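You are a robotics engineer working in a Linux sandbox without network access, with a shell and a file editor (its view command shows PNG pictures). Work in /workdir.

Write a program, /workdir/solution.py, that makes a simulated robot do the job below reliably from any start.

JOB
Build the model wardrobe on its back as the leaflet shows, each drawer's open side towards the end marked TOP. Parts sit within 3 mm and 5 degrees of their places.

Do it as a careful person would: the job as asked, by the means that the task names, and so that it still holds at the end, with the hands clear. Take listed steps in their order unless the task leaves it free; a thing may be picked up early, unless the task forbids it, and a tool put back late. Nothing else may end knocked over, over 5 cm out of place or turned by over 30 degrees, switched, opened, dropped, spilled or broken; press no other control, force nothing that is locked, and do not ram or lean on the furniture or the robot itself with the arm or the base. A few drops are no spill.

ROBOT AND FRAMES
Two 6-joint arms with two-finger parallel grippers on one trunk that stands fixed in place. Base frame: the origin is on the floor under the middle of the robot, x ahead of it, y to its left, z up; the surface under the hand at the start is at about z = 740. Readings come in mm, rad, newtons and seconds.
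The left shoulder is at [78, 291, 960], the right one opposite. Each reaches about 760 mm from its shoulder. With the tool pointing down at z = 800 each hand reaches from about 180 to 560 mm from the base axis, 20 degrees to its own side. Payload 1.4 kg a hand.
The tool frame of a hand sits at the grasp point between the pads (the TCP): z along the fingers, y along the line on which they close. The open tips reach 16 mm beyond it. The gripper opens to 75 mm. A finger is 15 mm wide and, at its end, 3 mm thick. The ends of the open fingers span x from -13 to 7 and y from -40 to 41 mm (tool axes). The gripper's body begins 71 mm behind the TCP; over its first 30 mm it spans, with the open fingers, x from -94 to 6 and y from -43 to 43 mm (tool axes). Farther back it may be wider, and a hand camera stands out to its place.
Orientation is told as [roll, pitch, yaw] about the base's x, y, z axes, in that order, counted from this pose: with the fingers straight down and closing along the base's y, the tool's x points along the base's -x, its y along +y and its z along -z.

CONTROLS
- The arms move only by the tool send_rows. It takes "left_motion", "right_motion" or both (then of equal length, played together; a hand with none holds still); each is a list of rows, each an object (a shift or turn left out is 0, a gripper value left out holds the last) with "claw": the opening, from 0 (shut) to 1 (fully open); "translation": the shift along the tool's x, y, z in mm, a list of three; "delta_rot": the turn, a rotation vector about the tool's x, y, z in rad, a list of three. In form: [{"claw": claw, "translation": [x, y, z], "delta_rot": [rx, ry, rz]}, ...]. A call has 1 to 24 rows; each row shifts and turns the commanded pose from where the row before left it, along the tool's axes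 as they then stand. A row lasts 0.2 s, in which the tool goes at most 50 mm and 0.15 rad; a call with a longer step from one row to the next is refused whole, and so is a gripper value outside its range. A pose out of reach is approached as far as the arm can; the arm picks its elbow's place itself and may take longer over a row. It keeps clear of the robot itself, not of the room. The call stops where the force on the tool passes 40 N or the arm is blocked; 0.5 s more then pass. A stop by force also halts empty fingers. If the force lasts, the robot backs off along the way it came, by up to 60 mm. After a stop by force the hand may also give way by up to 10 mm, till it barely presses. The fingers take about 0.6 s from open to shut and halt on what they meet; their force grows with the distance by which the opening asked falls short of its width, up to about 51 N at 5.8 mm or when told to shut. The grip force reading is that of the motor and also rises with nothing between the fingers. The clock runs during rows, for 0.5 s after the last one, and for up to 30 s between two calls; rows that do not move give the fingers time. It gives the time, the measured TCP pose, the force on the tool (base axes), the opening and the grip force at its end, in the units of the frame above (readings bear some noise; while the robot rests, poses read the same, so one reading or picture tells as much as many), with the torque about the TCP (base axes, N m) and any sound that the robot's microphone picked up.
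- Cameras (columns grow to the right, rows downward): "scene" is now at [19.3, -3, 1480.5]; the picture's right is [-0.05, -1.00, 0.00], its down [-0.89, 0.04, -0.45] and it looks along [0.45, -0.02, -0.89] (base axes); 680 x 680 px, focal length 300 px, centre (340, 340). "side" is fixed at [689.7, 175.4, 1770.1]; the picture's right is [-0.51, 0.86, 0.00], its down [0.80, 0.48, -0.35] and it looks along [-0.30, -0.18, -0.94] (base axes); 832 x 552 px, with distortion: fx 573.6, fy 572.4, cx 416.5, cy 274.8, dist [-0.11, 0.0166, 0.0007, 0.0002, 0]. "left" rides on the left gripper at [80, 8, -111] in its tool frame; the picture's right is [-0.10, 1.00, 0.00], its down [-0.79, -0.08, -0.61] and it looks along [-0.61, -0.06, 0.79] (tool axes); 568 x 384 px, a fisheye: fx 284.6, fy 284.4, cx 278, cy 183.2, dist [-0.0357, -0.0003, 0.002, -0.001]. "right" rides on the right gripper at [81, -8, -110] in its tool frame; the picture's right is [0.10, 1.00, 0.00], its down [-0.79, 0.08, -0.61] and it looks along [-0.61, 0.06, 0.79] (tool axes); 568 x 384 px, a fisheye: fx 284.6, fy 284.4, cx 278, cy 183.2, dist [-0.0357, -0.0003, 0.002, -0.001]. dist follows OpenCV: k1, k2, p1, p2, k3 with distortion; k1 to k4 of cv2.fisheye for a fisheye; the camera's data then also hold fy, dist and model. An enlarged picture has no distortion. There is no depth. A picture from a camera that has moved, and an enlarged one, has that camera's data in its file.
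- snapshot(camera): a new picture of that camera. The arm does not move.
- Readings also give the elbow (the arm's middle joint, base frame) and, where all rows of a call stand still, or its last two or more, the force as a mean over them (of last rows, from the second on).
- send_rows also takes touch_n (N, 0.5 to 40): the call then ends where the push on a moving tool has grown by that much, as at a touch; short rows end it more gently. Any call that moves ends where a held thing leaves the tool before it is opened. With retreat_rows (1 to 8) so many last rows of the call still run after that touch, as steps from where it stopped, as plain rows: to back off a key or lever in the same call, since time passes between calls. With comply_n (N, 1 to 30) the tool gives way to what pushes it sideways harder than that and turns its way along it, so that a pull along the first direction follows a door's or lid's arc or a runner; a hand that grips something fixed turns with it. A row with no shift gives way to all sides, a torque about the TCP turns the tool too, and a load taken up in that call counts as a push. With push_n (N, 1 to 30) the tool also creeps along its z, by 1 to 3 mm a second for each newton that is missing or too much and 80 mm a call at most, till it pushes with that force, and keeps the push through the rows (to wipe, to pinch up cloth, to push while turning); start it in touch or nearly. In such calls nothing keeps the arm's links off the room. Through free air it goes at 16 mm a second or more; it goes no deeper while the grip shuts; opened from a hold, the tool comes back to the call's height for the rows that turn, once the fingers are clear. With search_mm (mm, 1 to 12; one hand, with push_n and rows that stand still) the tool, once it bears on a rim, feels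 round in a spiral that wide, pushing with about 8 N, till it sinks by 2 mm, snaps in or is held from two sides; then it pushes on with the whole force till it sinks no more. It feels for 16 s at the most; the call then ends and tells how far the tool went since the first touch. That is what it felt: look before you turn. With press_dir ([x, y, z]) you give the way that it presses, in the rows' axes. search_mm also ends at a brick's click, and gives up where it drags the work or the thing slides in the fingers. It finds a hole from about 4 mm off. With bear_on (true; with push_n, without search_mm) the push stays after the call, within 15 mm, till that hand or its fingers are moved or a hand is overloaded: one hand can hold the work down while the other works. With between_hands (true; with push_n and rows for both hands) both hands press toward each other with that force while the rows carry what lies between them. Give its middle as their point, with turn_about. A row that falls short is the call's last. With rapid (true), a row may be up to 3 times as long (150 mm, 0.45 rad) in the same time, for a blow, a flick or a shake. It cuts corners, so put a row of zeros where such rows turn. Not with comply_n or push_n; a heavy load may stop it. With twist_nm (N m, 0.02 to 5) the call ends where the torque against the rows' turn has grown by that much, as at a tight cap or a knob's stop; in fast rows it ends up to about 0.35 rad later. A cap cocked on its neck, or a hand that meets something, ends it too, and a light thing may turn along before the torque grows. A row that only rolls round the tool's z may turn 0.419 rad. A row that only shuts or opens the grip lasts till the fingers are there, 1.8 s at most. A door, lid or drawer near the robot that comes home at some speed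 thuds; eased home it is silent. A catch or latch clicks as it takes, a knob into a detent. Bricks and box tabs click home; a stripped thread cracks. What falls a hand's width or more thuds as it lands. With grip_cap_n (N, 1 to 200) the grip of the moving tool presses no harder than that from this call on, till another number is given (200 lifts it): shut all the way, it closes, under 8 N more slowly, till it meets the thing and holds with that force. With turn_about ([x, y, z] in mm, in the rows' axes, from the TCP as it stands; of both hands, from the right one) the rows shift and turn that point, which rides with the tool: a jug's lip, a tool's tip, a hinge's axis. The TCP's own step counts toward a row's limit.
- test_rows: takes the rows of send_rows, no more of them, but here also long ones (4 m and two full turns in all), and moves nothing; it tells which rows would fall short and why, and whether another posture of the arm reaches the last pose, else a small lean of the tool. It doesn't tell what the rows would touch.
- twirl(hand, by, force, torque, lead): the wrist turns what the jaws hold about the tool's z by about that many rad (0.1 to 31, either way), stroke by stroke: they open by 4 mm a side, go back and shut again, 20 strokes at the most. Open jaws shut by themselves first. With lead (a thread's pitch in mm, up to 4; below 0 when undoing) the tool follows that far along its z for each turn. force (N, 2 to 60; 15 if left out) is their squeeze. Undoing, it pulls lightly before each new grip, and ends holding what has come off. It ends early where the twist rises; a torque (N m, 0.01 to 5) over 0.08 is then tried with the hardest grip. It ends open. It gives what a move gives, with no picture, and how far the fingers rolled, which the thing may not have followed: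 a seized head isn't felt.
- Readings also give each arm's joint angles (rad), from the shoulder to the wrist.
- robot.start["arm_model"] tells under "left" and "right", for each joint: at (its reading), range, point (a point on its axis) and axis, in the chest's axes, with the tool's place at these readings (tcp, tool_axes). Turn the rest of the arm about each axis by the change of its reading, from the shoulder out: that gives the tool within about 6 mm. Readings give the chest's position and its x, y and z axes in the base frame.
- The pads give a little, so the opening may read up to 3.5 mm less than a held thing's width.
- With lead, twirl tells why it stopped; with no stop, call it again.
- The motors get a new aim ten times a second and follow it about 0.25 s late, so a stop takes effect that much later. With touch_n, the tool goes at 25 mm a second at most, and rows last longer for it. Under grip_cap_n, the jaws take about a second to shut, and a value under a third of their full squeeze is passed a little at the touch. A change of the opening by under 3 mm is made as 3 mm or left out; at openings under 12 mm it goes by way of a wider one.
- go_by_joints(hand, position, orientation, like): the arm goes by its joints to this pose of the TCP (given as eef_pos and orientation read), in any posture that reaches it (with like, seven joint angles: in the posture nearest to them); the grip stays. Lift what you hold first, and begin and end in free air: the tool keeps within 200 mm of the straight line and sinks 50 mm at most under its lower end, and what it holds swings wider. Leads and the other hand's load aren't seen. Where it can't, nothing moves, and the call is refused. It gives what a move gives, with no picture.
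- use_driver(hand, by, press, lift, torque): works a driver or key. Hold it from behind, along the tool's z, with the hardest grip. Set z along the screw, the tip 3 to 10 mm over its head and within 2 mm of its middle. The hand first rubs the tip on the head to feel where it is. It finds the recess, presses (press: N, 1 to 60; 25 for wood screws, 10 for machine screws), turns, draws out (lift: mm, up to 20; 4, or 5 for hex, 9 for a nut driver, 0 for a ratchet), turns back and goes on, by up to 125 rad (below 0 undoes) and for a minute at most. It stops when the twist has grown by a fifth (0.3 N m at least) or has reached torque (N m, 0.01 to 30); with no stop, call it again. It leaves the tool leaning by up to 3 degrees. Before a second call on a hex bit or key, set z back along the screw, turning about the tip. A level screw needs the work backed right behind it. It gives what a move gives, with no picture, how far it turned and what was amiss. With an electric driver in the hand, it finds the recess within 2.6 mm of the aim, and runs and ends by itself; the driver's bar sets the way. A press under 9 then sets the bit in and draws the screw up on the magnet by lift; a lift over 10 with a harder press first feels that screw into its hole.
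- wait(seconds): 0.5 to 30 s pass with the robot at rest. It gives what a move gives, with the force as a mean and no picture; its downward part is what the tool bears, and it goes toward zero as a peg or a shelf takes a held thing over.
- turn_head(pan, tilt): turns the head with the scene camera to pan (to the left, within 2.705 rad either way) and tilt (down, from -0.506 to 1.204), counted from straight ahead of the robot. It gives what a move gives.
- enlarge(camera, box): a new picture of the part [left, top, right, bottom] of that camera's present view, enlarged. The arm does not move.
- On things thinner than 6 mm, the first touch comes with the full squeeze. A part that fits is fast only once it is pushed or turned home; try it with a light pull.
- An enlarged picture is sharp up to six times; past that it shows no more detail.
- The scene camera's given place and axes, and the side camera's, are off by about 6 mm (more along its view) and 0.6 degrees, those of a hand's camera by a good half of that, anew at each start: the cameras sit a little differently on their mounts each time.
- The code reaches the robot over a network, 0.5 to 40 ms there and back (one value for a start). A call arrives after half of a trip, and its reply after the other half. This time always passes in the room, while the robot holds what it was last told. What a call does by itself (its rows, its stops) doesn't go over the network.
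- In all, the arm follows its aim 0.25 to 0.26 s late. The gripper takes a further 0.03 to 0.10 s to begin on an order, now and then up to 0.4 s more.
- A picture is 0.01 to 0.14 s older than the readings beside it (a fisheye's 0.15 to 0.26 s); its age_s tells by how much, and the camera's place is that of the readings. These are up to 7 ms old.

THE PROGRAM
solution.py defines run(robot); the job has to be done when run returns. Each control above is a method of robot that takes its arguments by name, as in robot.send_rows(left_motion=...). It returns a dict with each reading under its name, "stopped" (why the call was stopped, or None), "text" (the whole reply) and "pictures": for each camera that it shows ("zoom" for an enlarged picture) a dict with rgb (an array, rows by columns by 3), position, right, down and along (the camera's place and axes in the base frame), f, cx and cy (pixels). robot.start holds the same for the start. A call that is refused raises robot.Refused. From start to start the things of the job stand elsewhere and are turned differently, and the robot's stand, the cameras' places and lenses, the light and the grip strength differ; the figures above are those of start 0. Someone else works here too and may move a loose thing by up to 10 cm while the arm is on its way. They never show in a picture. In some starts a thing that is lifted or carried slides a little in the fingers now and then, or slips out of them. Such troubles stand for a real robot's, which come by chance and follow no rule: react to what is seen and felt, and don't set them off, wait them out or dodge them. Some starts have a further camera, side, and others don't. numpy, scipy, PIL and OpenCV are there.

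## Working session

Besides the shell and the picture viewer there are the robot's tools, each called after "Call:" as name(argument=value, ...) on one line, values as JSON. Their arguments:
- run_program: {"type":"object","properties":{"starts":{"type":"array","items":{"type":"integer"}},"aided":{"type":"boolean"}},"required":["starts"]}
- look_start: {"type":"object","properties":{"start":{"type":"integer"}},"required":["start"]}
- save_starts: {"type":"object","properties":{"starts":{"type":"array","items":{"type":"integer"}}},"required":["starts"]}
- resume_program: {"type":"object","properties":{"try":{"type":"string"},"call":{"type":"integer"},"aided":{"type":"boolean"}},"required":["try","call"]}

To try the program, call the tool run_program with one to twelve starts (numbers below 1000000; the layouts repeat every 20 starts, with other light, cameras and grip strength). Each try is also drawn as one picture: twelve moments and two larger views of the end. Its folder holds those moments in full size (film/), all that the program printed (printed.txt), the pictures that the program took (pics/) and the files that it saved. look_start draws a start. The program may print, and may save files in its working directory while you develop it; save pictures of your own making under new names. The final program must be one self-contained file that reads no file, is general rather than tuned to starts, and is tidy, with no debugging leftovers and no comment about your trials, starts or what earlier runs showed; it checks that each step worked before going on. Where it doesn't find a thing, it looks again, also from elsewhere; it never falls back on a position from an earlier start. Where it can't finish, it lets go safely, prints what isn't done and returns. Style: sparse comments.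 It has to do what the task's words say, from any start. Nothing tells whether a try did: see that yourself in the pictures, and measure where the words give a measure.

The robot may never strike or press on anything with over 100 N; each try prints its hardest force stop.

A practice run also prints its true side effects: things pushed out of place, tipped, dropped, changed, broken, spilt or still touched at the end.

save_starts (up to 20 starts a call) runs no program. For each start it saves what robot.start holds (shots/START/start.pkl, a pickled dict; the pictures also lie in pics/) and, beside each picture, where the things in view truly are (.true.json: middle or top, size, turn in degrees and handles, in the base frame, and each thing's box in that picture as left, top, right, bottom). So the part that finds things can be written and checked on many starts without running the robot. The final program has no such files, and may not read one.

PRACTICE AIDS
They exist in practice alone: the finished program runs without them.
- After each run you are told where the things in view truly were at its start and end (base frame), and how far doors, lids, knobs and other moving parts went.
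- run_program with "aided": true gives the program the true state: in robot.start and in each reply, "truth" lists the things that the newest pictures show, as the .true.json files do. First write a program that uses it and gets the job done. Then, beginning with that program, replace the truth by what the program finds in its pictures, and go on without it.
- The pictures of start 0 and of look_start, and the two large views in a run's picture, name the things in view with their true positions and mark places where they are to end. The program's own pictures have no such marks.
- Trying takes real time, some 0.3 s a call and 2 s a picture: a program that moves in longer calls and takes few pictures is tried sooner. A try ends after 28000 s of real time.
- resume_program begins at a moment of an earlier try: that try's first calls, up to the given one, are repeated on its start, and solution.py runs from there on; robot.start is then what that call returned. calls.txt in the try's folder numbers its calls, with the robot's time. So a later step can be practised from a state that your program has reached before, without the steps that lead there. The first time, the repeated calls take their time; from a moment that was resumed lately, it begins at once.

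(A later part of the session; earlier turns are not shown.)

```bash
cd /workdir && cat > dev/base0.py <<'EOF'
import numpy as np, time, pickle
from scipy.spatial.transform import Rotation as Rot
R0=np.diag([-1.,1,-1])
np.set_printoptions(suppress=True,precision=2,linewidth=200)
def pose(r,h):
    return np.array(r[h+'_eef_pos']), Rot.from_euler('xyz',r[h+'_orientation']).as_matrix()@R0
def toolR(yaw,lean=0,roll=0):
    return Rot.from_euler('z',yaw,degrees=True).as_matrix()@Rot.from_euler('y',-lean,degrees=True).as_matrix()@Rot.from_euler('x',roll,degrees=True).as_matrix()@R0
class Arm:
    def __init__(s,robot,h):
        s.robot=robot;s.h=h;s.r=robot.start;s.p,s.R=pose(s.r,h)
    def go(s,p=None,R=None,step=30,rstep=0.1,claw=None,extra=0,**kw):
        p=s.p if p is None else np.array(p,float); R=s.R if R is None else R
        rv=Rot.from_matrix(s.R.T@R).as_rotvec()
        n=int(max(1,np.ceil(np.linalg.norm(p-s.p)/step),np.ceil(np.linalg.norm(rv)/rstep)))
        rows=[];Rc=s.R
        for i in range(n):
            row={'translation':(Rc.T@(p-s.p)/n).tolist(),'delta_rot':(rv/n).tolist()}
            if claw is not None: row['claw']=claw
            rows.append(row);Rc=Rc@Rot.from_rotvec(rv/n).as_matrix()
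        rows+=[{'translation':[0,0,0]}]*extra
        for i in range(0,len(rows),24):
            s.r=s.robot.send_rows(**{s.h+'_motion':rows[i:i+24]},**kw)
            if s.r['stopped']: print('STOPPED',s.r['stopped']); break
        s.p,s.R=p,R
        return s.r
    def show(s,tag=''):
        p,R=pose(s.r,s.h)
        print(tag,'cmd',s.p,'err',p-s.p,'rot',np.degrees(Rot.from_matrix(R@s.R.T).as_rotvec()),'q',np.array(s.r[s.h+'_joint angles'])[[0,1,3,4,5,6]].round(4).tolist(),'F',s.r[s.h+'_ft_force'],'gap',s.r[s.h+'_finger_gap'],s.r[s.h+'_gripper_force'])
EOF
cat dev/base0.py > solution.py; cat >> solution.py <<'EOF'
def run(robot):
    L=Arm(robot,'left');Rr=Arm(robot,'right')
    L.go([250,520,1000],toolR(0)); L.show()
    Rr.go([250,-560,1000],toolR(0)); Rr.show()
    robot.turn_head(pan=0,tilt=1.08)
    for y in (230,320):
        for x in range(140,500,80):
            robot.enlarge(camera='scene',box=[x,y,x+110,y+110])
    robot.enlarge(camera='scene',box=[285,290,395,400])
    robot.enlarge(camera='scene',box=[150,340,280,440])
    robot.snapshot(camera='scene')
    L.go([380,100,900],toolR(0)); L.show()
    for ax in range(3):
        for sg,n in ((1,10),(-1,14)):
            for i in range(n):
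                L.go(L.p+np.eye(3)[ax]*sg); L.show(f'{ax} {sg}')
    for sg,n in ((1,6),(-1,8)):
        for i in range(n):
            L.go(R=Rot.from_euler('z',0.3*sg,degrees=True).as_matrix()@L.R); L.show(f'rz {sg}')
EOF
```

```text
(no output)
```

Call:
run_program(starts=[0])

```text
start 0: the program ran to its end; ended at 72 s after 103 calls; force stops 0; side effects: none; picture: runs/005_start0/film.png
truly, at the start (base frame, mm): grooved back panel middle [381.0, -9.0, 747.0], turned -90.0 degrees; hanging bay side middle [413.0, 145.0, 782.0], turned -90.0 degrees; drawer bay side middle [413.0, -225.0, 782.0], turned -90.0 degrees; model floor board middle [413.0, 185.0, 782.0], turned -90.0 degrees; model roof board middle [413.0, 225.0, 782.0], turned -90.0 degrees; model divider middle [413.0, -185.0, 782.0], turned -90.0 degrees; model clothes rail middle [415.0, 414.0, 762.0], turned -90.0 degrees; long model shelf middle [337.0, 265.0, 774.0], turned -90.0 degrees; long model shelf middle [489.0, 265.0, 774.0], turned -90.0 degrees; short model shelf middle [340.0, -265.0, 774.0], turned -90.0 degrees; short model shelf middle [486.0, -265.0, 774.0], turned -90.0 degrees; short model shelf middle [340.0, -305.0, 774.0], turned -90.0 degrees; short model shelf middle [486.0, -305.0, 774.0], turned -90.0 degrees; model drawer insert middle [367.0, -440.0, 776.0], turned 172.0 degrees; model drawer insert middle [606.0, -302.0, 776.0], turned -42.0 degrees; model drawer insert middle [533.0, -402.0, 776.0], turned 132.0 degrees
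truly, at the end (base frame, mm): grooved back panel middle [381.0, -9.0, 747.0], turned -90.0 degrees; hanging bay side middle [413.0, 145.0, 782.0], turned -90.0 degrees; drawer bay side middle [413.0, -225.0, 782.0], turned -90.0 degrees; model floor board middle [413.0, 185.0, 782.0], turned -90.0 degrees; model roof board middle [413.0, 225.0, 782.0], turned -90.0 degrees; model divider middle [413.0, -185.0, 782.0], turned -90.0 degrees; model clothes rail middle [415.0, 414.0, 762.0], turned -90.0 degrees; long model shelf middle [337.0, 265.0, 774.0], turned -90.0 degrees; long model shelf middle [489.0, 265.0, 774.0], turned -90.0 degrees; short model shelf middle [340.0, -265.0, 774.0], turned -90.0 degrees; short model shelf middle [486.0, -265.0, 774.0], turned -90.0 degrees; short model shelf middle [340.0, -305.0, 774.0], turned -90.0 degrees; short model shelf middle [486.0, -305.0, 774.0], turned -90.0 degrees; model drawer insert middle [367.0, -440.0, 776.0], turned 172.0 degrees; model drawer insert middle [606.0, -302.0, 776.0], turned -42.0 degrees; model drawer insert middle [533.0, -402.0, 776.0], turned 132.0 degrees
1 cmd [376.  96. 898.] err [-0.1  0.5  6.8] rot [-0.52 -0.23 -0.06] q [0.511, 0.571, 1.388, 1.176, 1.564, 0.511] F [-0.5, 0.2, 0.3] gap 75.0 0.0
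2 -1 cmd [376.  96. 897.] err [0.5 0.1 6.5] rot [-0.57 -0.29 -0.06] q [0.513, 0.571, 1.393, 1.169, 1.564, 0.511] F [0.0, -0.4, 1.2] gap 75.0 0.1
2 -1 cmd [376.  96. 896.] err [0.5 0.4 6.5] rot [-0.57 -0.29 -0.  ] q [0.511, 0.571, 1.396, 1.164, 1.564, 0.511] F [-1.5, 0.1, 0.6] gap 75.0 0.1
rz 1 cmd [376.  96. 896.] err [0.4 0.4 6.5] rot [-0.57 -0.29 -0.3 ] q [0.511, 0.571, 1.396, 1.166, 1.564, 0.511] F [-0.3, 0.4, 1.0] gap 75.0 0.1
rz 1 cmd [376.  96. 896.] err [0.6 0.2 4.8] rot [-0.63 -0.41 -0.43] q [0.511, 0.571, 1.403, 1.157, 1.564, 0.515] F [-0.1, 0.5, -0.1] gap 75.0 0.0
rz 1 cmd [376.  96. 896.] err [1.  0.6 4.6] rot [-0.62 -0.41 -0.27] q [0.51, 0.571, 1.405, 1.155, 1.566, 0.52] F [0.5, -0.9, 0.1] gap 75.0 0.1
rz 1 cmd [376.  96. 896.] err [0.6 0.2 4.3] rot [-0.63 -0.3  -0.57] q [0.511, 0.571, 1.405, 1.155, 1.564, 0.52] F [0.0, -0.1, 0.5] gap 75.0 0.0
rz 1 cmd [376.  96. 896.] err [0.2 0.4 4.1] rot [-0.57 -0.24 -0.41] q [0.51, 0.571, 1.407, 1.155, 1.564, 0.529] F [-0.7, 0.1, 0.2] gap 75.0 0.1
rz 1 cmd [376.  96. 896.] err [-0.1  0.4  2.8] rot [-0.39 -0.24 -0.08] q [0.511, 0.571, 1.412, 1.154, 1.566, 0.539] F [0.2, 0.4, -0.2] gap 75.0 0.1
rz -1 cmd [376.  96. 896.] err [-0.5  0.6  2.7] rot [-0.28 -0.12  0.1 ] q [0.511, 0.571, 1.412, 1.154, 1.567, 0.539] F [0.6, -0.3, 0.4] gap 75.0 0.1
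rz -1 cmd [376.  96. 896.] err [-0.7  0.8  2.4] rot [-0.28 -0.12  0.17] q [0.511, 0.571, 1.412, 1.155, 1.567, 0.536] F [-0.5, 0.1, -0.7] gap 75.0 0.0
rz -1 cmd [376.  96. 896.] err [-0.6  0.7  2.5] rot [-0.28 -0.12  0.47] q [0.511, 0.571, 1.412, 1.154, 1.567, 0.536] F [-0.8, 1.2, 0.1] gap 75.0 0.1
rz -1 cmd [376.  96. 896.] err [-0.6  0.8  2.5] rot [-0.28 -0.12  0.6 ] q [0.511, 0.571, 1.412, 1.155, 1.567, 0.534] F [-1.1, 0.7, 0.7] gap 75.0 0.0
rz -1 cmd [376.  96. 896.] err [-0.7  1.   2.5] rot [-0.29 -0.12  0.39] q [0.511, 0.571, 1.412, 1.155, 1.567, 0.524] F [-0.4, 0.3, 0.5] gap 75.0 0.0
rz -1 cmd [376.  96. 896.] err [-0.7  1.   2.5] rot [-0.29 -0.12  0.69] q [0.511, 0.571, 1.412, 1.155, 1.567, 0.524] F [-0.8, 0.0, -0.2] gap 75.0 0.1
rz -1 cmd [376.  96. 896.] err [-1.   0.9  2.5] rot [-0.29 -0.11  0.47] q [0.513, 0.571, 1.412, 1.155, 1.567, 0.518] F [-0.6, 1.5, -0.3] gap 75.0 0.1
rz -1 cmd [376.  96. 896.] err [-0.9  0.8  2.5] rot [-0.29 -0.11  0.77] q [0.513, 0.571, 1.412, 1.155, 1.567, 0.518] F [-1.9, 0.4, 0.4] gap 75.0 0.0
```

```bash
cd /workdir; d=runs/$(ls -t runs | head -1); cat $d/printed.txt | sed 's/gap.*//' ; ls $d/pics/*.png
```

```text
 cmd [ 250.  520. 1000.] err [-0.2 -0.6  1. ] rot [ 0.92 -0.23  0.  ] q [-0.749, 0.176, 1.55, 1.403, 1.581, -0.749] F [-1.0, -0.6, -1.3] 
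 cmd [ 250. -560. 1000.] err [1.  3.9 0.9] rot [-0.4  -0.    0.11] q [-0.826, 0.291, 1.407, 1.438, 1.574, -0.827] F [-1.1, 1.4, -0.6] 
 cmd [380. 100. 900.] err [0.1 0.3 5.4] rot [-0.75 -0.29 -0.12] q [0.499, 0.572, 1.382, 1.176, 1.562, 0.496] F [-1.2, 0.7, -0.8] 
0 1 cmd [381. 100. 900.] err [-0.5  0.5  4.7] rot [-0.75 -0.29 -0.12] q [0.497, 0.574, 1.381, 1.176, 1.564, 0.496] F [-1.6, 1.0, -0.6] 
0 1 cmd [382. 100. 900.] err [-1.   0.3  4.1] rot [-0.63 -0.29 -0.12] q [0.497, 0.578, 1.379, 1.175, 1.564, 0.496] F [-1.8, 1.4, -0.6] 
0 1 cmd [383. 100. 900.] err [-1.4  0.6  4.1] rot [-0.63 -0.17 -0.12] q [0.496, 0.581, 1.374, 1.178, 1.564, 0.496] F [-1.5, 1.1, 0.0] 
0 1 cmd [384. 100. 900.] err [-0.6  0.5  4.4] rot [-0.63 -0.17 -0.  ] q [0.494, 0.588, 1.363, 1.183, 1.564, 0.494] F [-1.3, 0.8, 0.6] 
0 1 cmd [385. 100. 900.] err [-1.5  0.6  3.3] rot [-0.52 -0.11 -0.  ] q [0.494, 0.59, 1.363, 1.183, 1.564, 0.494] F [-1.0, 0.5, 0.1] 
0 1 cmd [386. 100. 900.] err [-1.8  0.1  2.7] rot [-0.52 -0.11 -0.  ] q [0.494, 0.593, 1.36, 1.183, 1.564, 0.494] F [-1.2, 0.6, -0.6] 
0 1 cmd [387. 100. 900.] err [-1.6 -0.2  2.8] rot [-0.63 -0.17 -0.  ] q [0.494, 0.597, 1.353, 1.183, 1.564, 0.494] F [-1.4, 0.8, -0.4] 
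0 1 cmd [388. 100. 900.] err [-1.3 -0.7  3. ] rot [-0.63 -0.17 -0.  ] q [0.494, 0.602, 1.344, 1.187, 1.564, 0.494] F [-0.9, 0.9, -0.7] 
0 1 cmd [389. 100. 900.] err [-2.3 -0.7  3. ] rot [-0.63 -0.17 -0.  ] q [0.494, 0.602, 1.344, 1.187, 1.564, 0.494] F [-1.4, 0.3, -0.4] 
0 1 cmd [390. 100. 900.] err [-1.9 -1.3  3.1] rot [-0.63 -0.17 -0.  ] q [0.494, 0.609, 1.333, 1.19, 1.564, 0.494] F [-1.1, 0.5, -0.7] 
0 -1 cmd [389. 100. 900.] err [-0.7 -1.4  3.2] rot [-0.63 -0.29 -0.  ] q [0.494, 0.609, 1.333, 1.19, 1.564, 0.494] F [-0.7, 0.3, 0.3] 
0 -1 cmd [388. 100. 900.] err [ 0.5 -1.5  3.4] rot [-0.63 -0.29  0.06] q [0.494, 0.609, 1.333, 1.19, 1.564, 0.494] F [-0.2, 0.0, 0.2] 
0 -1 cmd [387. 100. 900.] err [-0.1 -1.   1.9] rot [-0.46  0.    0.  ] q [0.494, 0.609, 1.339, 1.19, 1.564, 0.494] F [0.6, -1.1, -0.2] 
0 -1 cmd [386. 100. 900.] err [-0.2 -1.   1.3] rot [-0.4   0.11  0.  ] q [0.496, 0.609, 1.342, 1.19, 1.564, 0.496] F [0.7, -0.2, 0.1] 
0 -1 cmd [385. 100. 900.] err [ 0.8 -0.9  1.2] rot [-0.4   0.17  0.  ] q [0.496, 0.609, 1.342, 1.19, 1.564, 0.496] F [-0.3, -0.4, 0.1] 
0 -1 cmd [384. 100. 900.] err [ 0.  -0.8  0.2] rot [-0.17  0.4  -0.11] q [0.497, 0.607, 1.347, 1.19, 1.564, 0.496] F [2.1, -1.9, 0.2] 
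0 -1 cmd [383. 100. 900.] err [-0.8  0.3 -1.6] rot [ 0.    0.92 -0.11] q [0.497, 0.609, 1.356, 1.189, 1.564, 0.496] F [1.2, 0.1, 0.1] 
0 -1 cmd [382. 100. 900.] err [-0.2 -0.2 -1.5] rot [ 0.    0.92 -0.23] q [0.499, 0.607, 1.356, 1.19, 1.564, 0.496] F [2.4, 0.2, 0.3] 
0 -1 cmd [381. 100. 900.] err [-0.5  0.4 -2.3] rot [ 0.12  1.03 -0.12] q [0.497, 0.606, 1.363, 1.189, 1.564, 0.496] F [1.5, -1.1, -0.1] 
0 -1 cmd [380. 100. 900.] err [-0.6  0.5 -2.8] rot [ 0.12  1.03 -0.12] q [0.499, 0.604, 1.37, 1.185, 1.564, 0.497] F [0.9, -0.4, 0.3] 
0 -1 cmd [379. 100. 900.] err [-0.7  1.3 -3.1] rot [ 0.12  1.03 -0.12] q [0.499, 0.597, 1.381, 1.18, 1.564, 0.497] F [2.1, -1.1, 1.4] 
0 -1 cmd [378. 100. 900.] err [-1.   1.4 -2.9] rot [ 0.12  1.03 -0.12] q [0.501, 0.593, 1.386, 1.18, 1.564, 0.497] F [1.5, -0.7, 0.1] 
0 -1 cmd [377. 100. 900.] err [-0.8  1.6 -2.3] rot [ 0.12  1.09 -0.12] q [0.501, 0.588, 1.391, 1.178, 1.564, 0.499] F [1.0, -0.9, 0.3] 
0 -1 cmd [376. 100. 900.] err [-0.8  1.9 -1.6] rot [ 0.12  1.03 -0.12] q [0.501, 0.585, 1.396, 1.178, 1.564, 0.499] F [2.1, -1.5, 0.3] 
1 1 cmd [376. 101. 900.] err [-1.   1.2 -2.4] rot [ 0.12  1.09 -0.12] q [0.501, 0.585, 1.4, 1.176, 1.564, 0.499] F [0.8, -0.9, 0.1] 
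1 1 cmd [376. 102. 900.] err [-1.   0.2 -2.4] rot [ 0.12  1.09 -0.12] q [0.501, 0.583, 1.4, 1.176, 1.564, 0.499] F [0.9, 0.1, 0.3] 
1 1 cmd [376. 103. 900.] err [-0.5 -0.3 -2.7] rot [ 0.12  0.97 -0.12] q [0.499, 0.583, 1.401, 1.173, 1.564, 0.497] F [1.7, -1.0, -0.2] 
1 1 cmd [376. 104. 900.] err [-0.7 -0.1 -1.8] rot [0.   0.92 0.  ] q [0.497, 0.578, 1.407, 1.171, 1.564, 0.497] F [1.4, -1.2, -0.1] 
1 1 cmd [376. 105. 900.] err [-1.1 -0.5 -1. ] rot [-0.    0.92  0.11] q [0.496, 0.574, 1.408, 1.173, 1.564, 0.497] F [1.0, -1.7, -0.1] 
1 1 cmd [376. 106. 900.] err [-1.9 -1.  -1.6] rot [0.11 0.92 0.11] q [0.496, 0.572, 1.414, 1.171, 1.564, 0.497] F [0.9, 0.0, 0.4] 
1 1 cmd [376. 107. 900.] err [-2.1 -1.4 -2.4] rot [0.11 0.92 0.11] q [0.494, 0.572, 1.419, 1.168, 1.564, 0.496] F [2.1, -1.5, 0.3] 
1 1 cmd [376. 108. 900.] err [-2.3 -1.  -2.7] rot [0.11 1.03 0.11] q [0.492, 0.569, 1.424, 1.164, 1.564, 0.494] F [1.1, -1.3, -0.3] 
1 1 cmd [376. 109. 900.] err [-2.4 -0.4 -3.2] rot [0.11 1.03 0.23] q [0.489, 0.565, 1.431, 1.161, 1.564, 0.492] F [1.2, -0.4, 0.2] 
1 1 cmd [376. 110. 900.] err [-2.8 -0.2 -2.6] rot [0.11 1.03 0.23] q [0.487, 0.562, 1.435, 1.161, 1.564, 0.489] F [0.6, -0.8, -0.2] 
1 -1 cmd [376. 109. 900.] err [-3.1  0.6 -2.8] rot [0.11 1.03 0.23] q [0.487, 0.562, 1.435, 1.161, 1.564, 0.49] F [0.5, 0.0, 0.2] 
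1 -1 cmd [376. 108. 900.] err [-3.4  1.4 -2.8] rot [0.11 1.03 0.11] q [0.489, 0.562, 1.435, 1.161, 1.564, 0.49] F [0.5, 0.2, -0.3] 
1 -1 cmd [376. 107. 900.] err [-3.6  1.6 -2.5] rot [ 0.11  1.03 -0.  ] q [0.49, 0.562, 1.435, 1.162, 1.564, 0.49] F [-0.5, -0.1, -0.1] 
1 -1 cmd [376. 106. 900.] err [-3.6  2.1 -2.6] rot [ 0.11  1.03 -0.  ] q [0.49, 0.562, 1.435, 1.161, 1.564, 0.49] F [0.6, 0.2, -0.3] 
1 -1 cmd [376. 105. 900.] err [-4.   2.9 -2.9] rot [ 0.11  1.03 -0.  ] q [0.492, 0.562, 1.435, 1.162, 1.564, 0.492] F [0.4, 0.0, -0.1] 
1 -1 cmd [376. 104. 900.] err [-3.8  2.  -1.7] rot [ 0.    0.86 -0.11] q [0.496, 0.562, 1.431, 1.162, 1.564, 0.494] F [-1.3, 0.0, -0.3] 
1 -1 cmd [376. 103. 900.] err [-2.2  2.5 -0.7] rot [-0.11  0.63 -0.11] q [0.496, 0.562, 1.426, 1.161, 1.564, 0.494] F [-1.4, 0.7, 0.1] 
1 -1 cmd [376. 102. 900.] err [-2.7  2.6 -0.8] rot [-0.11  0.63 -0.11] q [0.497, 0.562, 1.426, 1.161, 1.564, 0.496] F [-0.3, 1.3, 0.2] 
1 -1 cmd [376. 101. 900.] err [-2.1  2.2  0.1] rot [-0.23  0.29 -0.23] q [0.501, 0.562, 1.421, 1.162, 1.564, 0.497] F [-1.3, 0.2, -0.1] 
1 -1 cmd [376. 100. 900.] err [-1.5  1.4  1. ] rot [-0.4   0.12 -0.23] q [0.503, 0.562, 1.415, 1.161, 1.564, 0.499] F [-1.5, 0.1, -0.1] 
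1 -1 cmd [376.  99. 900.] err [-1.   0.6  2.2] rot [-0.52 -0.11 -0.17] q [0.506, 0.562, 1.41, 1.162, 1.564, 0.503] F [-1.6, -0.1, 0.0] 
1 -1 cmd [376.  98. 900.] err [-1.4  0.8  2.6] rot [-0.52 -0.11 -0.17] q [0.51, 0.562, 1.41, 1.162, 1.564, 0.506] F [-0.3, 0.5, 0.0] 
1 -1 cmd [376.  97. 900.] err [-1.2  1.8  2.5] rot [-0.52 -0.11 -0.17] q [0.51, 0.564, 1.408, 1.162, 1.564, 0.506] F [-1.6, 1.4, 0.5] 
1 -1 cmd [376.  96. 900.] err [-0.4  1.6  3.2] rot [-0.57 -0.23 -0.12] q [0.51, 0.565, 1.401, 1.166, 1.564, 0.508] F [-1.0, 1.2, -0.1] 
2 1 cmd [376.  96. 901.] err [0.2 1.3 3.2] rot [-0.57 -0.23 -0.12] q [0.51, 0.567, 1.395, 1.171, 1.564, 0.508] F [-1.7, 2.0, 0.2] 
2 1 cmd [376.  96. 902.] err [0.  1.3 2.7] rot [-0.52 -0.23 -0.12] q [0.51, 0.567, 1.393, 1.173, 1.564, 0.508] F [-2.0, 0.5, 0.4] 
2 1 cmd [376.  96. 903.] err [-0.1  1.8  1.8] rot [-0.52 -0.11 -0.12] q [0.51, 0.567, 1.393, 1.176, 1.564, 0.508] F [-1.1, -0.4, 0.2] 
2 1 cmd [376.  96. 904.] err [0.3 1.5 3.1] rot [-0.52 -0.23 -0.12] q [0.51, 0.567, 1.384, 1.183, 1.564, 0.508] F [-1.2, 1.3, -0.6] 
2 1 cmd [376.  96. 905.] err [0.  1.5 2.3] rot [-0.52 -0.11 -0.12] q [0.51, 0.567, 1.384, 1.185, 1.564, 0.508] F [-1.1, 1.1, -0.4] 
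2 1 cmd [376.  96. 906.] err [-1.2  0.8  1.9] rot [-0.4   0.   -0.11] q [0.513, 0.567, 1.381, 1.19, 1.564, 0.511] F [-1.0, 0.9, -1.6] 
2 1 cmd [376.  96. 907.] err [-0.3  0.3  2.8] rot [-0.52 -0.11 -0.12] q [0.513, 0.567, 1.374, 1.196, 1.564, 0.511] F [-1.2, 0.9, -0.1] 
2 1 cmd [376.  96. 908.] err [-0.5  0.7  1.8] rot [-0.52  0.   -0.11] q [0.511, 0.567, 1.374, 1.197, 1.564, 0.51] F [-0.5, 0.6, -0.1] 
2 1 cmd [376.  96. 909.] err [-1.1  1.3  1.2] rot [-0.4   0.11 -0.11] q [0.511, 0.565, 1.374, 1.201, 1.564, 0.51] F [-1.1, -0.3, -0.5] 
2 1 cmd [376.  96. 910.] err [-1.1  0.9  0.6] rot [-0.4   0.11 -0.11] q [0.513, 0.567, 1.37, 1.203, 1.564, 0.51] F [-0.6, 0.7, 0.2] 
2 -1 cmd [376.  96. 909.] err [-1.   0.9  1.6] rot [-0.4   0.11 -0.11] q [0.513, 0.567, 1.37, 1.203, 1.564, 0.51] F [-0.3, 0.9, 0.0] 
2 -1 cmd [376.  96. 908.] err [-0.7  1.   2.5] rot [-0.4   0.   -0.11] q [0.511, 0.567, 1.37, 1.201, 1.564, 0.51] F [-0.7, -0.1, -0.3] 
2 -1 cmd [376.  96. 907.] err [-0.7  0.8  3.4] rot [-0.4   0.   -0.11] q [0.513, 0.567, 1.37, 1.201, 1.564, 0.51] F [0.0, -0.4, 0.1] 
2 -1 cmd [376.  96. 906.] err [-0.2  0.5  4.4] rot [-0.52 -0.11 -0.06] q [0.513, 0.567, 1.37, 1.199, 1.564, 0.511] F [-0.3, -0.1, -0.3] 
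2 -1 cmd [376.  96. 905.] err [-0.2  0.5  5.4] rot [-0.52 -0.11 -0.06] q [0.513, 0.567, 1.37, 1.199, 1.564, 0.511] F [0.1, 0.2, 0.1] 
2 -1 cmd [376.  96. 904.] err [0.1 0.4 5.9] rot [-0.52 -0.23 -0.06] q [0.513, 0.567, 1.372, 1.196, 1.564, 0.511] F [1.3, 0.3, 0.0] 
2 -1 cmd [376.  96. 903.] err [-1.1  0.9  5. ] rot [-0.4   0.   -0.06] q [0.513, 0.567, 1.379, 1.192, 1.564, 0.511] F [-0.1, 0.0, 0.1] 
2 -1 cmd [376.  96. 902.] err [-1.   1.   4.7] rot [-0.4   0.   -0.06] q [0.513, 0.567, 1.384, 1.187, 1.564, 0.511] F [1.0, 0.6, 0.9] 
2 -1 cmd [376.  96. 901.] err [-0.2  0.7  5.8] rot [-0.52 -0.11 -0.06] q [0.511, 0.567, 1.384, 1.183, 1.564, 0.511] F [-0.4, 0.4, 1.5] 
2 -1 cmd [376.  96. 900.] err [-0.4  0.2  5.5] rot [-0.52 -0.11 -0.06] q [0.513, 0.569, 1.388, 1.18, 1.564, 0.511] F [-0.8, 0.5, 1.0] 
2 -1 cmd [376.  96. 899.] err [-0.2  0.3  6.6] rot [-0.52 -0.23 -0.06] q [0.513, 0.569, 1.388, 1.178, 1.564, 0.511] F [0.9, 0.1, 0.3] 
2 -1 cmd [376.  96. 898.] err [-0.1  0.5  6.8] rot [-0.52 -0.23 -0.06] q [0.511, 0.571, 1.388, 1.176, 1.564, 0.511] F [-0.5, 0.2, 0.3] 
2 -1 cmd [376.  96. 897.] err [0.5 0.1 6.5] rot [-0.57 -0.29 -0.06] q [0.513, 0.571, 1.393, 1.169, 1.564, 0.511] F [0.0, -0.4, 1.2] 
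2 -1 cmd [376.  96. 896.] err [0.5 0.4 6.5] rot [-0.57 -0.29 -0.  ] q [0.511, 0.571, 1.396, 1.164, 1.564, 0.511] F [-1.5, 0.1, 0.6] 
rz 1 cmd [376.  96. 896.] err [0.4 0.4 6.5] rot [-0.57 -0.29 -0.3 ] q [0.511, 0.571, 1.396, 1.166, 1.564, 0.511] F [-0.3, 0.4, 1.0] 
rz 1 cmd [376.  96. 896.] err [0.6 0.2 4.8] rot [-0.63 -0.41 -0.43] q [0.511, 0.571, 1.403, 1.157, 1.564, 0.515] F [-0.1, 0.5, -0.1] 
rz 1 cmd [376.  96. 896.] err [1.  0.6 4.6] rot [-0.62 -0.41 -0.27] q [0.51, 0.571, 1.405, 1.155, 1.566, 0.52] F [0.5, -0.9, 0.1] 
rz 1 cmd [376.  96. 896.] err [0.6 0.2 4.3] rot [-0.63 -0.3  -0.57] q [0.511, 0.571, 1.405, 1.155, 1.564, 0.52] F [0.0, -0.1, 0.5] 
rz 1 cmd [376.  96. 896.] err [0.2 0.4 4.1] rot [-0.57 -0.24 -0.41] q [0.51, 0.571, 1.407, 1.155, 1.564, 0.529] F [-0.7, 0.1, 0.2] 
rz 1 cmd [376.  96. 896.] err [-0.1  0.4  2.8] rot [-0.39 -0.24 -0.08] q [0.511, 0.571, 1.412, 1.154, 1.566, 0.539] F [0.2, 0.4, -0.2] 
rz -1 cmd [376.  96. 896.] err [-0.5  0.6  2.7] rot [-0.28 -0.12  0.1 ] q [0.511, 0.571, 1.412, 1.154, 1.567, 0.539] F [0.6, -0.3, 0.4] 
rz -1 cmd [376.  96. 896.] err [-0.7  0.8  2.4] rot [-0.28 -0.12  0.17] q [0.511, 0.571, 1.412, 1.155, 1.567, 0.536] F [-0.5, 0.1, -0.7] 
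rz -1 cmd [376.  96. 896.] err [-0.6  0.7  2.5] rot [-0.28 -0.12  0.47] q [0.511, 0.571, 1.412, 1.154, 1.567, 0.536] F [-0.8, 1.2, 0.1] 
rz -1 cmd [376.  96. 896.] err [-0.6  0.8  2.5] rot [-0.28 -0.12  0.6 ] q [0.511, 0.571, 1.412, 1.155, 1.567, 0.534] F [-1.1, 0.7, 0.7] 
rz -1 cmd [376.  96. 896.] err [-0.7  1.   2.5] rot [-0.29 -0.12  0.39] q [0.511, 0.571, 1.412, 1.155, 1.567, 0.524] F [-0.4, 0.3, 0.5] 
rz -1 cmd [376.  96. 896.] err [-0.7  1.   2.5] rot [-0.29 -0.12  0.69] q [0.511, 0.571, 1.412, 1.155, 1.567, 0.524] F [-0.8, 0.0, -0.2] 
rz -1 cmd [376.  96. 896.] err [-1.   0.9  2.5] rot [-0.29 -0.11  0.47] q [0.513, 0.571, 1.412, 1.155, 1.567, 0.518] F [-0.6, 1.5, -0.3] 
rz -1 cmd [376.  96. 896.] err [-0.9  0.8  2.5] rot [-0.29 -0.11  0.77] q [0.513, 0.571, 1.412, 1.155, 1.567, 0.518] F [-1.9, 0.4, 0.4] 
runs/005_start0/pics/000_left.png
runs/005_start0/pics/000_right.png
runs/005_start0/pics/000_scene.png
runs/005_start0/pics/000_side.png
runs/005_start0/pics/005_zoom.png
runs/005_start0/pics/006_zoom.png
runs/005_start0/pics/007_zoom.png
runs/005_start0/pics/008_zoom.png
runs/005_start0/pics/009_zoom.png
runs/005_start0/pics/010_zoom.png
runs/005_start0/pics/011_zoom.png
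runs/005_start0/pics/012_zoom.png
runs/005_start0/pics/013_zoom.png
runs/005_start0/pics/014_zoom.png
runs/005_start0/pics/015_zoom.png
runs/005_start0/pics/016_zoom.png
runs/005_start0/pics/017_scene.png
```

View /workdir/runs/005_start0/pics/015_zoom.png

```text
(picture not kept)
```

View /workdir/runs/005_start0/pics/016_zoom.png

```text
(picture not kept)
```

View /workdir/runs/005_start0/pics/017_scene.png

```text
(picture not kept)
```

```bash
cd /workdir && cat dev/base0.py > solution.py; cat >> solution.py <<'EOF'
def run(robot):
    L=Arm(robot,'left');Rr=Arm(robot,'right')
    def shots(a,boxes):
        a.show()
        for b in boxes: robot.enlarge(camera=a.h,box=b)
    B3=[[140,10,420,270],[90,30,230,170],[210,30,350,170],[330,30,470,170]]
    Rr.go([250,-500,1000],toolR(0))
    L.go([400,0,920],toolR(-90,10),extra=2); shots(L,B3)
    L.go([400,-20,850],toolR(-90,20),extra=2); shots(L,B3)
    L.go([400,0,930],toolR(-45,10),extra=2)
    L.go([340,10,870],toolR(0),extra=2); shots(L,B3)
    L.go([400,200,930],toolR(0),extra=2); shots(L,B3)
    L.go([410,400,900],toolR(-90),extra=2); shots(L,B3)
    L.go([380,420,850],toolR(0),extra=2); shots(L,B3)
    L.go([250,330,870],toolR(-90),extra=2); shots(L,B3)
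    L.go([250,500,1000],toolR(0))
    Rr.go([400,-30,920],toolR(90,10),extra=2); shots(Rr,B3)
    Rr.go([400,0,850],toolR(90,20),extra=2); shots(Rr,B3)
    Rr.go([400,-30,930],toolR(45,10),extra=2)
    Rr.go([400,-220,930],toolR(0),extra=2); shots(Rr,B3)
    Rr.go([410,-400,920],toolR(90),extra=2); shots(Rr,B3)
    Rr.go([470,-450,880],toolR(30),extra=2); shots(Rr,B3)
    Rr.go([350,-400,880],toolR(-80),extra=2); shots(Rr,B3)
EOF
```

```text
(no output)
```

Call:
run_program(starts=[0])

```text
start 0: the program ran to its end; ended at 56 s after 69 calls; force stops 0; side effects: none; picture: runs/006_start0/film.png
truly, at the start (base frame, mm): grooved back panel middle [381.0, -9.0, 747.0], turned -90.0 degrees; hanging bay side middle [413.0, 145.0, 782.0], turned -90.0 degrees; drawer bay side middle [413.0, -225.0, 782.0], turned -90.0 degrees; model floor board middle [413.0, 185.0, 782.0], turned -90.0 degrees; model roof board middle [413.0, 225.0, 782.0], turned -90.0 degrees; model divider middle [413.0, -185.0, 782.0], turned -90.0 degrees; model clothes rail middle [415.0, 414.0, 762.0], turned -90.0 degrees; long model shelf middle [337.0, 265.0, 774.0], turned -90.0 degrees; long model shelf middle [489.0, 265.0, 774.0], turned -90.0 degrees; short model shelf middle [340.0, -265.0, 774.0], turned -90.0 degrees; short model shelf middle [486.0, -265.0, 774.0], turned -90.0 degrees; short model shelf middle [340.0, -305.0, 774.0], turned -90.0 degrees; short model shelf middle [486.0, -305.0, 774.0], turned -90.0 degrees; model drawer insert middle [367.0, -440.0, 776.0], turned 172.0 degrees; model drawer insert middle [606.0, -302.0, 776.0], turned -42.0 degrees; model drawer insert middle [533.0, -402.0, 776.0], turned 132.0 degrees
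truly, at the end (base frame, mm): grooved back panel middle [381.0, -9.0, 747.0], turned -90.0 degrees; hanging bay side middle [413.0, 145.0, 782.0], turned -90.0 degrees; drawer bay side middle [413.0, -225.0, 782.0], turned -90.0 degrees; model floor board middle [413.0, 185.0, 782.0], turned -90.0 degrees; model roof board middle [413.0, 225.0, 782.0], turned -90.0 degrees; model divider middle [413.0, -185.0, 782.0], turned -90.0 degrees; model clothes rail middle [415.0, 414.0, 762.0], turned -90.0 degrees; long model shelf middle [337.0, 265.0, 774.0], turned -90.0 degrees; long model shelf middle [489.0, 265.0, 774.0], turned -90.0 degrees; short model shelf middle [340.0, -265.0, 774.0], turned -90.0 degrees; short model shelf middle [486.0, -265.0, 774.0], turned -90.0 degrees; short model shelf middle [340.0, -305.0, 774.0], turned -90.0 degrees; short model shelf middle [486.0, -305.0, 774.0], turned -90.0 degrees; model drawer insert middle [367.0, -440.0, 776.0], turned 172.0 degrees; model drawer insert middle [606.0, -302.0, 776.0], turned -42.0 degrees; model drawer insert middle [533.0, -402.0, 776.0], turned 132.0 degrees
 cmd [400.   0. 920.] err [0.8 2.4 3.6] rot [-0.31 -0.68  0.51] q [0.744, 0.742, 1.016, 1.251, 1.449, -0.812] F [-0.8, 1.1, -0.9] gap 75.0 0.0
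 cmd [400. -20. 850.] err [ 0.   1.4 -4.1] rot [0.98 0.11 0.06] q [0.733, 0.737, 1.339, 0.84, 1.325, -0.81] F [1.5, -1.4, 0.6] gap 75.0 0.0
 cmd [340.  10. 870.] err [-0.6  1.8 -3.7] rot [ 0.92  0.4  -0.4 ] q [0.731, 0.703, 1.328, 1.126, 1.578, 0.724] F [1.2, -0.3, -0.2] gap 75.0 0.0
 cmd [400. 200. 930.] err [-0.8  1.7 -6.3] rot [0.91 0.58 0.4 ] q [0.257, 0.506, 1.412, 1.236, 1.583, 0.264] F [0.3, -0.2, -0.2] gap 75.0 0.1
 cmd [410. 400. 900.] err [-0.9 -0.6 -2.3] rot [0.29 0.4  0.39] q [-0.154, 0.36, 1.73, 1.059, 1.578, -1.717] F [1.0, 0.2, 0.1] gap 75.0 0.1
 cmd [380. 420. 850.] err [ 0.9 -0.1  5. ] rot [ 0.4  -0.4  -0.57] q [-0.314, 0.508, 1.691, 0.934, 1.574, -0.325] F [0.6, -0.2, 0.4] gap 75.0 0.0
 cmd [250. 330. 870.] err [ 1.  -0.4 -0.7] rot [-0.22 -0.52  1.14] q [0.072, -0.222, 2.473, 0.88, 1.567, -1.48] F [0.6, -0.3, -1.0] gap 75.0 0.0
 cmd [400. -30. 920.] err [ 1.7 -3.2  3.7] rot [-0.09 -0.73 -0.86] q [0.691, 0.653, 1.164, 1.204, 1.447, -0.857] F [-1.0, -1.2, 0.5] gap 75.0 0.1
 cmd [400.   0. 850.] err [3.4 0.3 6.9] rot [-0.11 -0.97  0.23] q [0.696, 0.667, 1.414, 0.822, 1.316, -0.85] F [-0.1, -0.2, 1.4] gap 75.0 0.1
 cmd [ 400. -220.  930.] err [ 1.1  1.8 -3.5] rot [0.29 0.29 0.51] q [0.208, 0.489, 1.428, 1.23, 1.566, 0.199] F [0.7, 0.6, -0.7] gap 75.0 0.1
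 cmd [ 410. -400.  920.] err [-2.   1.9 -1.9] rot [ 0.    0.8  -0.22] q [-0.154, 0.342, 1.67, 1.143, 1.573, -1.719] F [0.6, 0.4, -0.2] gap 75.0 0.0
 cmd [ 470. -450.  880.] err [-0.2  2.3  4.1] rot [-0.3  -0.51  0.71] q [-0.272, 0.808, 1.073, 1.251, 1.573, -0.806] F [-1.7, 0.3, -0.2] gap 75.0 0.1
 cmd [ 350. -400.  880.] err [-0.7  0.2  0.5] rot [0.27 0.75 0.71] q [-0.447, 0.302, 1.881, 0.972, 1.573, 0.937] F [0.4, 0.3, -0.4] gap 75.0 0.1
```

```bash
cd /workdir; d=runs/$(ls -t runs | head -1); echo $d; cat > dev/mont.py <<'EOF'
import sys
from PIL import Image, ImageDraw
out,cols,size=sys.argv[1],int(sys.argv[2]),int(sys.argv[3]); fs=sys.argv[4:]
rows=(len(fs)+cols-1)//cols
W=Image.new('RGB',(cols*size,rows*size))
for i,f in enumerate(fs):
    im=Image.open(f).convert('RGB'); k=size/max(im.size); im=im.resize((int(im.width*k),int(im.height*k)),Image.LANCZOS)
    ImageDraw.Draw(im).text((3,3),f.split('/')[-1],fill=(255,255,0)); W.paste(im,((i%cols)*size,(i//cols)*size))
W.save(out)
EOF
ls $d/pics/*zoom.png | awk 'NR%4==1' > /tmp/l.txt; python3 dev/mont.py /tmp/m0.png 4 400 $(cat /tmp/l.txt)
```

```text
runs/006_start0
```

View /tmp/m0.png

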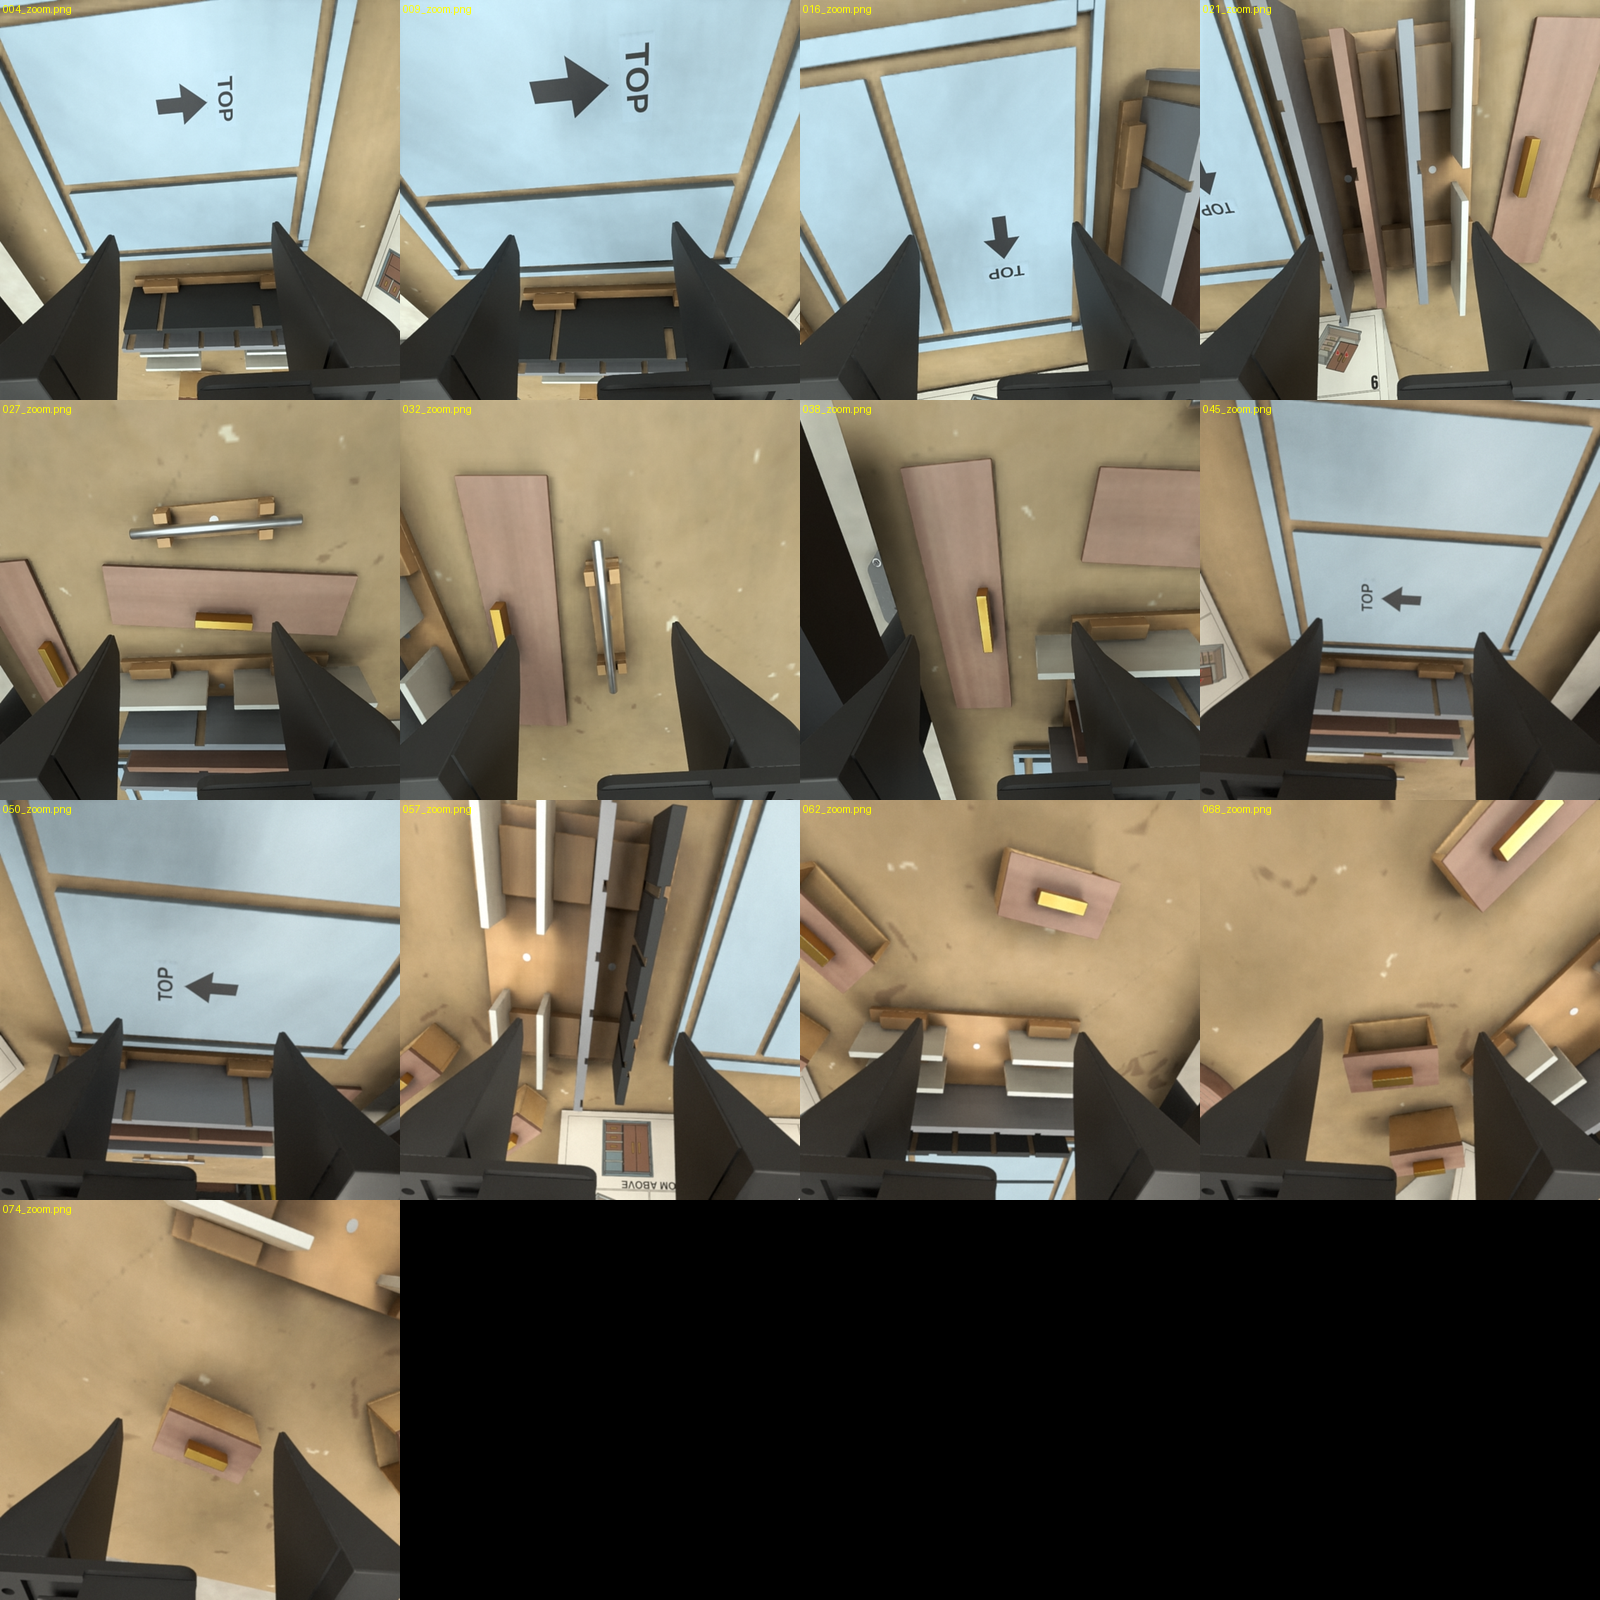

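```bash
cd /workdir && cat runs/005_start0/pics/015_zoom.json; cat > dev/rect.py <<'EOF'
import json,numpy as np,cv2
from scipy.spatial.transform import Rotation as Rot
def load(f):
    c=json.load(open(f.replace('.png','.json'))); c['rgb']=cv2.imread(f)[:,:,::-1].copy()
    for k in('position','right','down','along'): c[k]=np.array(c[k])
    return c
def proj(c,P):
    d=P-c['position']; z=d@c['along']
    return np.stack([c['cx']+c['f']*(d@c['right'])/z,c['cy']+c['f']*(d@c['down'])/z],-1)
def rect(c,o,a,b,w,h,s):
    g=np.stack(np.meshgrid(np.arange(w*s)/s,np.arange(h*s)/s),-1)
    P=np.array(o)+g[...,:1]*np.array(a)+g[...,1:]*np.array(b)
    uv=proj(c,P).astype(np.float32)-0.5
    im=cv2.remap(c['rgb'],uv[...,0],uv[...,1],cv2.INTER_CUBIC)
    for x in range(0,w,10):
        cv2.line(im,(x*s,0),(x*s,8 if x%50 else 16),(255,255,0),1)
        if x%50==0: cv2.putText(im,str(x),(x*s+2,28),0,0.4,(255,255,0))
    for y in range(0,h,10):
        cv2.line(im,(0,y*s),(8 if y%50 else 16,y*s),(255,255,0),1)
    return im
if __name__=='__main__':
    c=load('runs/005_start0/pics/015_zoom.png')
    src=np.float32([[104,96.5],[608,90],[659,631],[73.5,638]]);dst=np.float32([[132,119],[132,-119],[-132,-119],[-132,119]])
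    H=cv2.getPerspectiveTransform(src,dst)
    pts=[[137,136],[392,132],[415,132],[577,130],[613,579],[431,580],[406,582],[117,585],[138,117],[574,113],[115,609],[616,603],[118,107],[90,624],[596,101],[642,617]]
    print(np.c_[pts,cv2.perspectiveTransform(np.float32([pts]),H)[0].round(1)])
    R='runs/005_start0/pics/'
    ims=[]
    # top planes of boards seen from the scene camera, x to the right
    for n,y0,z in(('006',250,816),('011',250,816),('008',-160,816),('013',-160,816)):
        c=load(R+n+'_zoom.png'); ims.append(rect(c,[270,y0,z],[1,0,0],[0,-1,0],290,130 if y0>0 else 90,4))
    a=np.maximum(ims[0],0); m=(ims[1].sum(2,keepdims=True)>0); a=np.where(m,ims[1],ims[0]); m=(ims[3].sum(2,keepdims=True)>0); b=np.where(m,ims[3],ims[2])
    cv2.imwrite('/tmp/r.png',np.vstack([a,b])[:,:,::-1])
EOF
python3 dev/rect.py
```

```text
{"position": [21.3, -0.1, 1482.2], "right": [-0.0019, -1.0, 0.0], "down": [-0.882, 0.0017, -0.4713], "along": [0.4713, -0.0009, -0.882], "f": 1852.9, "cx": 340.0, "cy": 309.1, "age_s": 0.022}[[ 137.          136.          109.59999847  102.5       ]
 [ 392.          132.          110.          -16.5       ]
 [ 415.          132.          109.90000153  -27.20000076]
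 [ 577.          130.          109.80000305 -102.80000305]
 [ 613.          579.         -109.59999847 -102.09999847]
 [ 431.          580.         -109.09999847  -27.20000076]
 [ 406.          582.         -109.90000153  -16.79999924]
 [ 117.          585.         -109.69999695  102.30000305]
 [ 138.          117.          120.19999695  102.5       ]
 [ 574.          113.          119.30000305 -102.09999847]
 [ 115.          609.         -119.90000153  102.59999847]
 [ 616.          603.         -119.90000153 -102.5       ]
 [ 118.          107.          126.          112.09999847]
 [  90.          624.         -126.19999695  112.59999847]
 [ 596.          101.          125.90000153 -112.90000153]
 [ 642.          617.         -126.         -112.59999847]]
```

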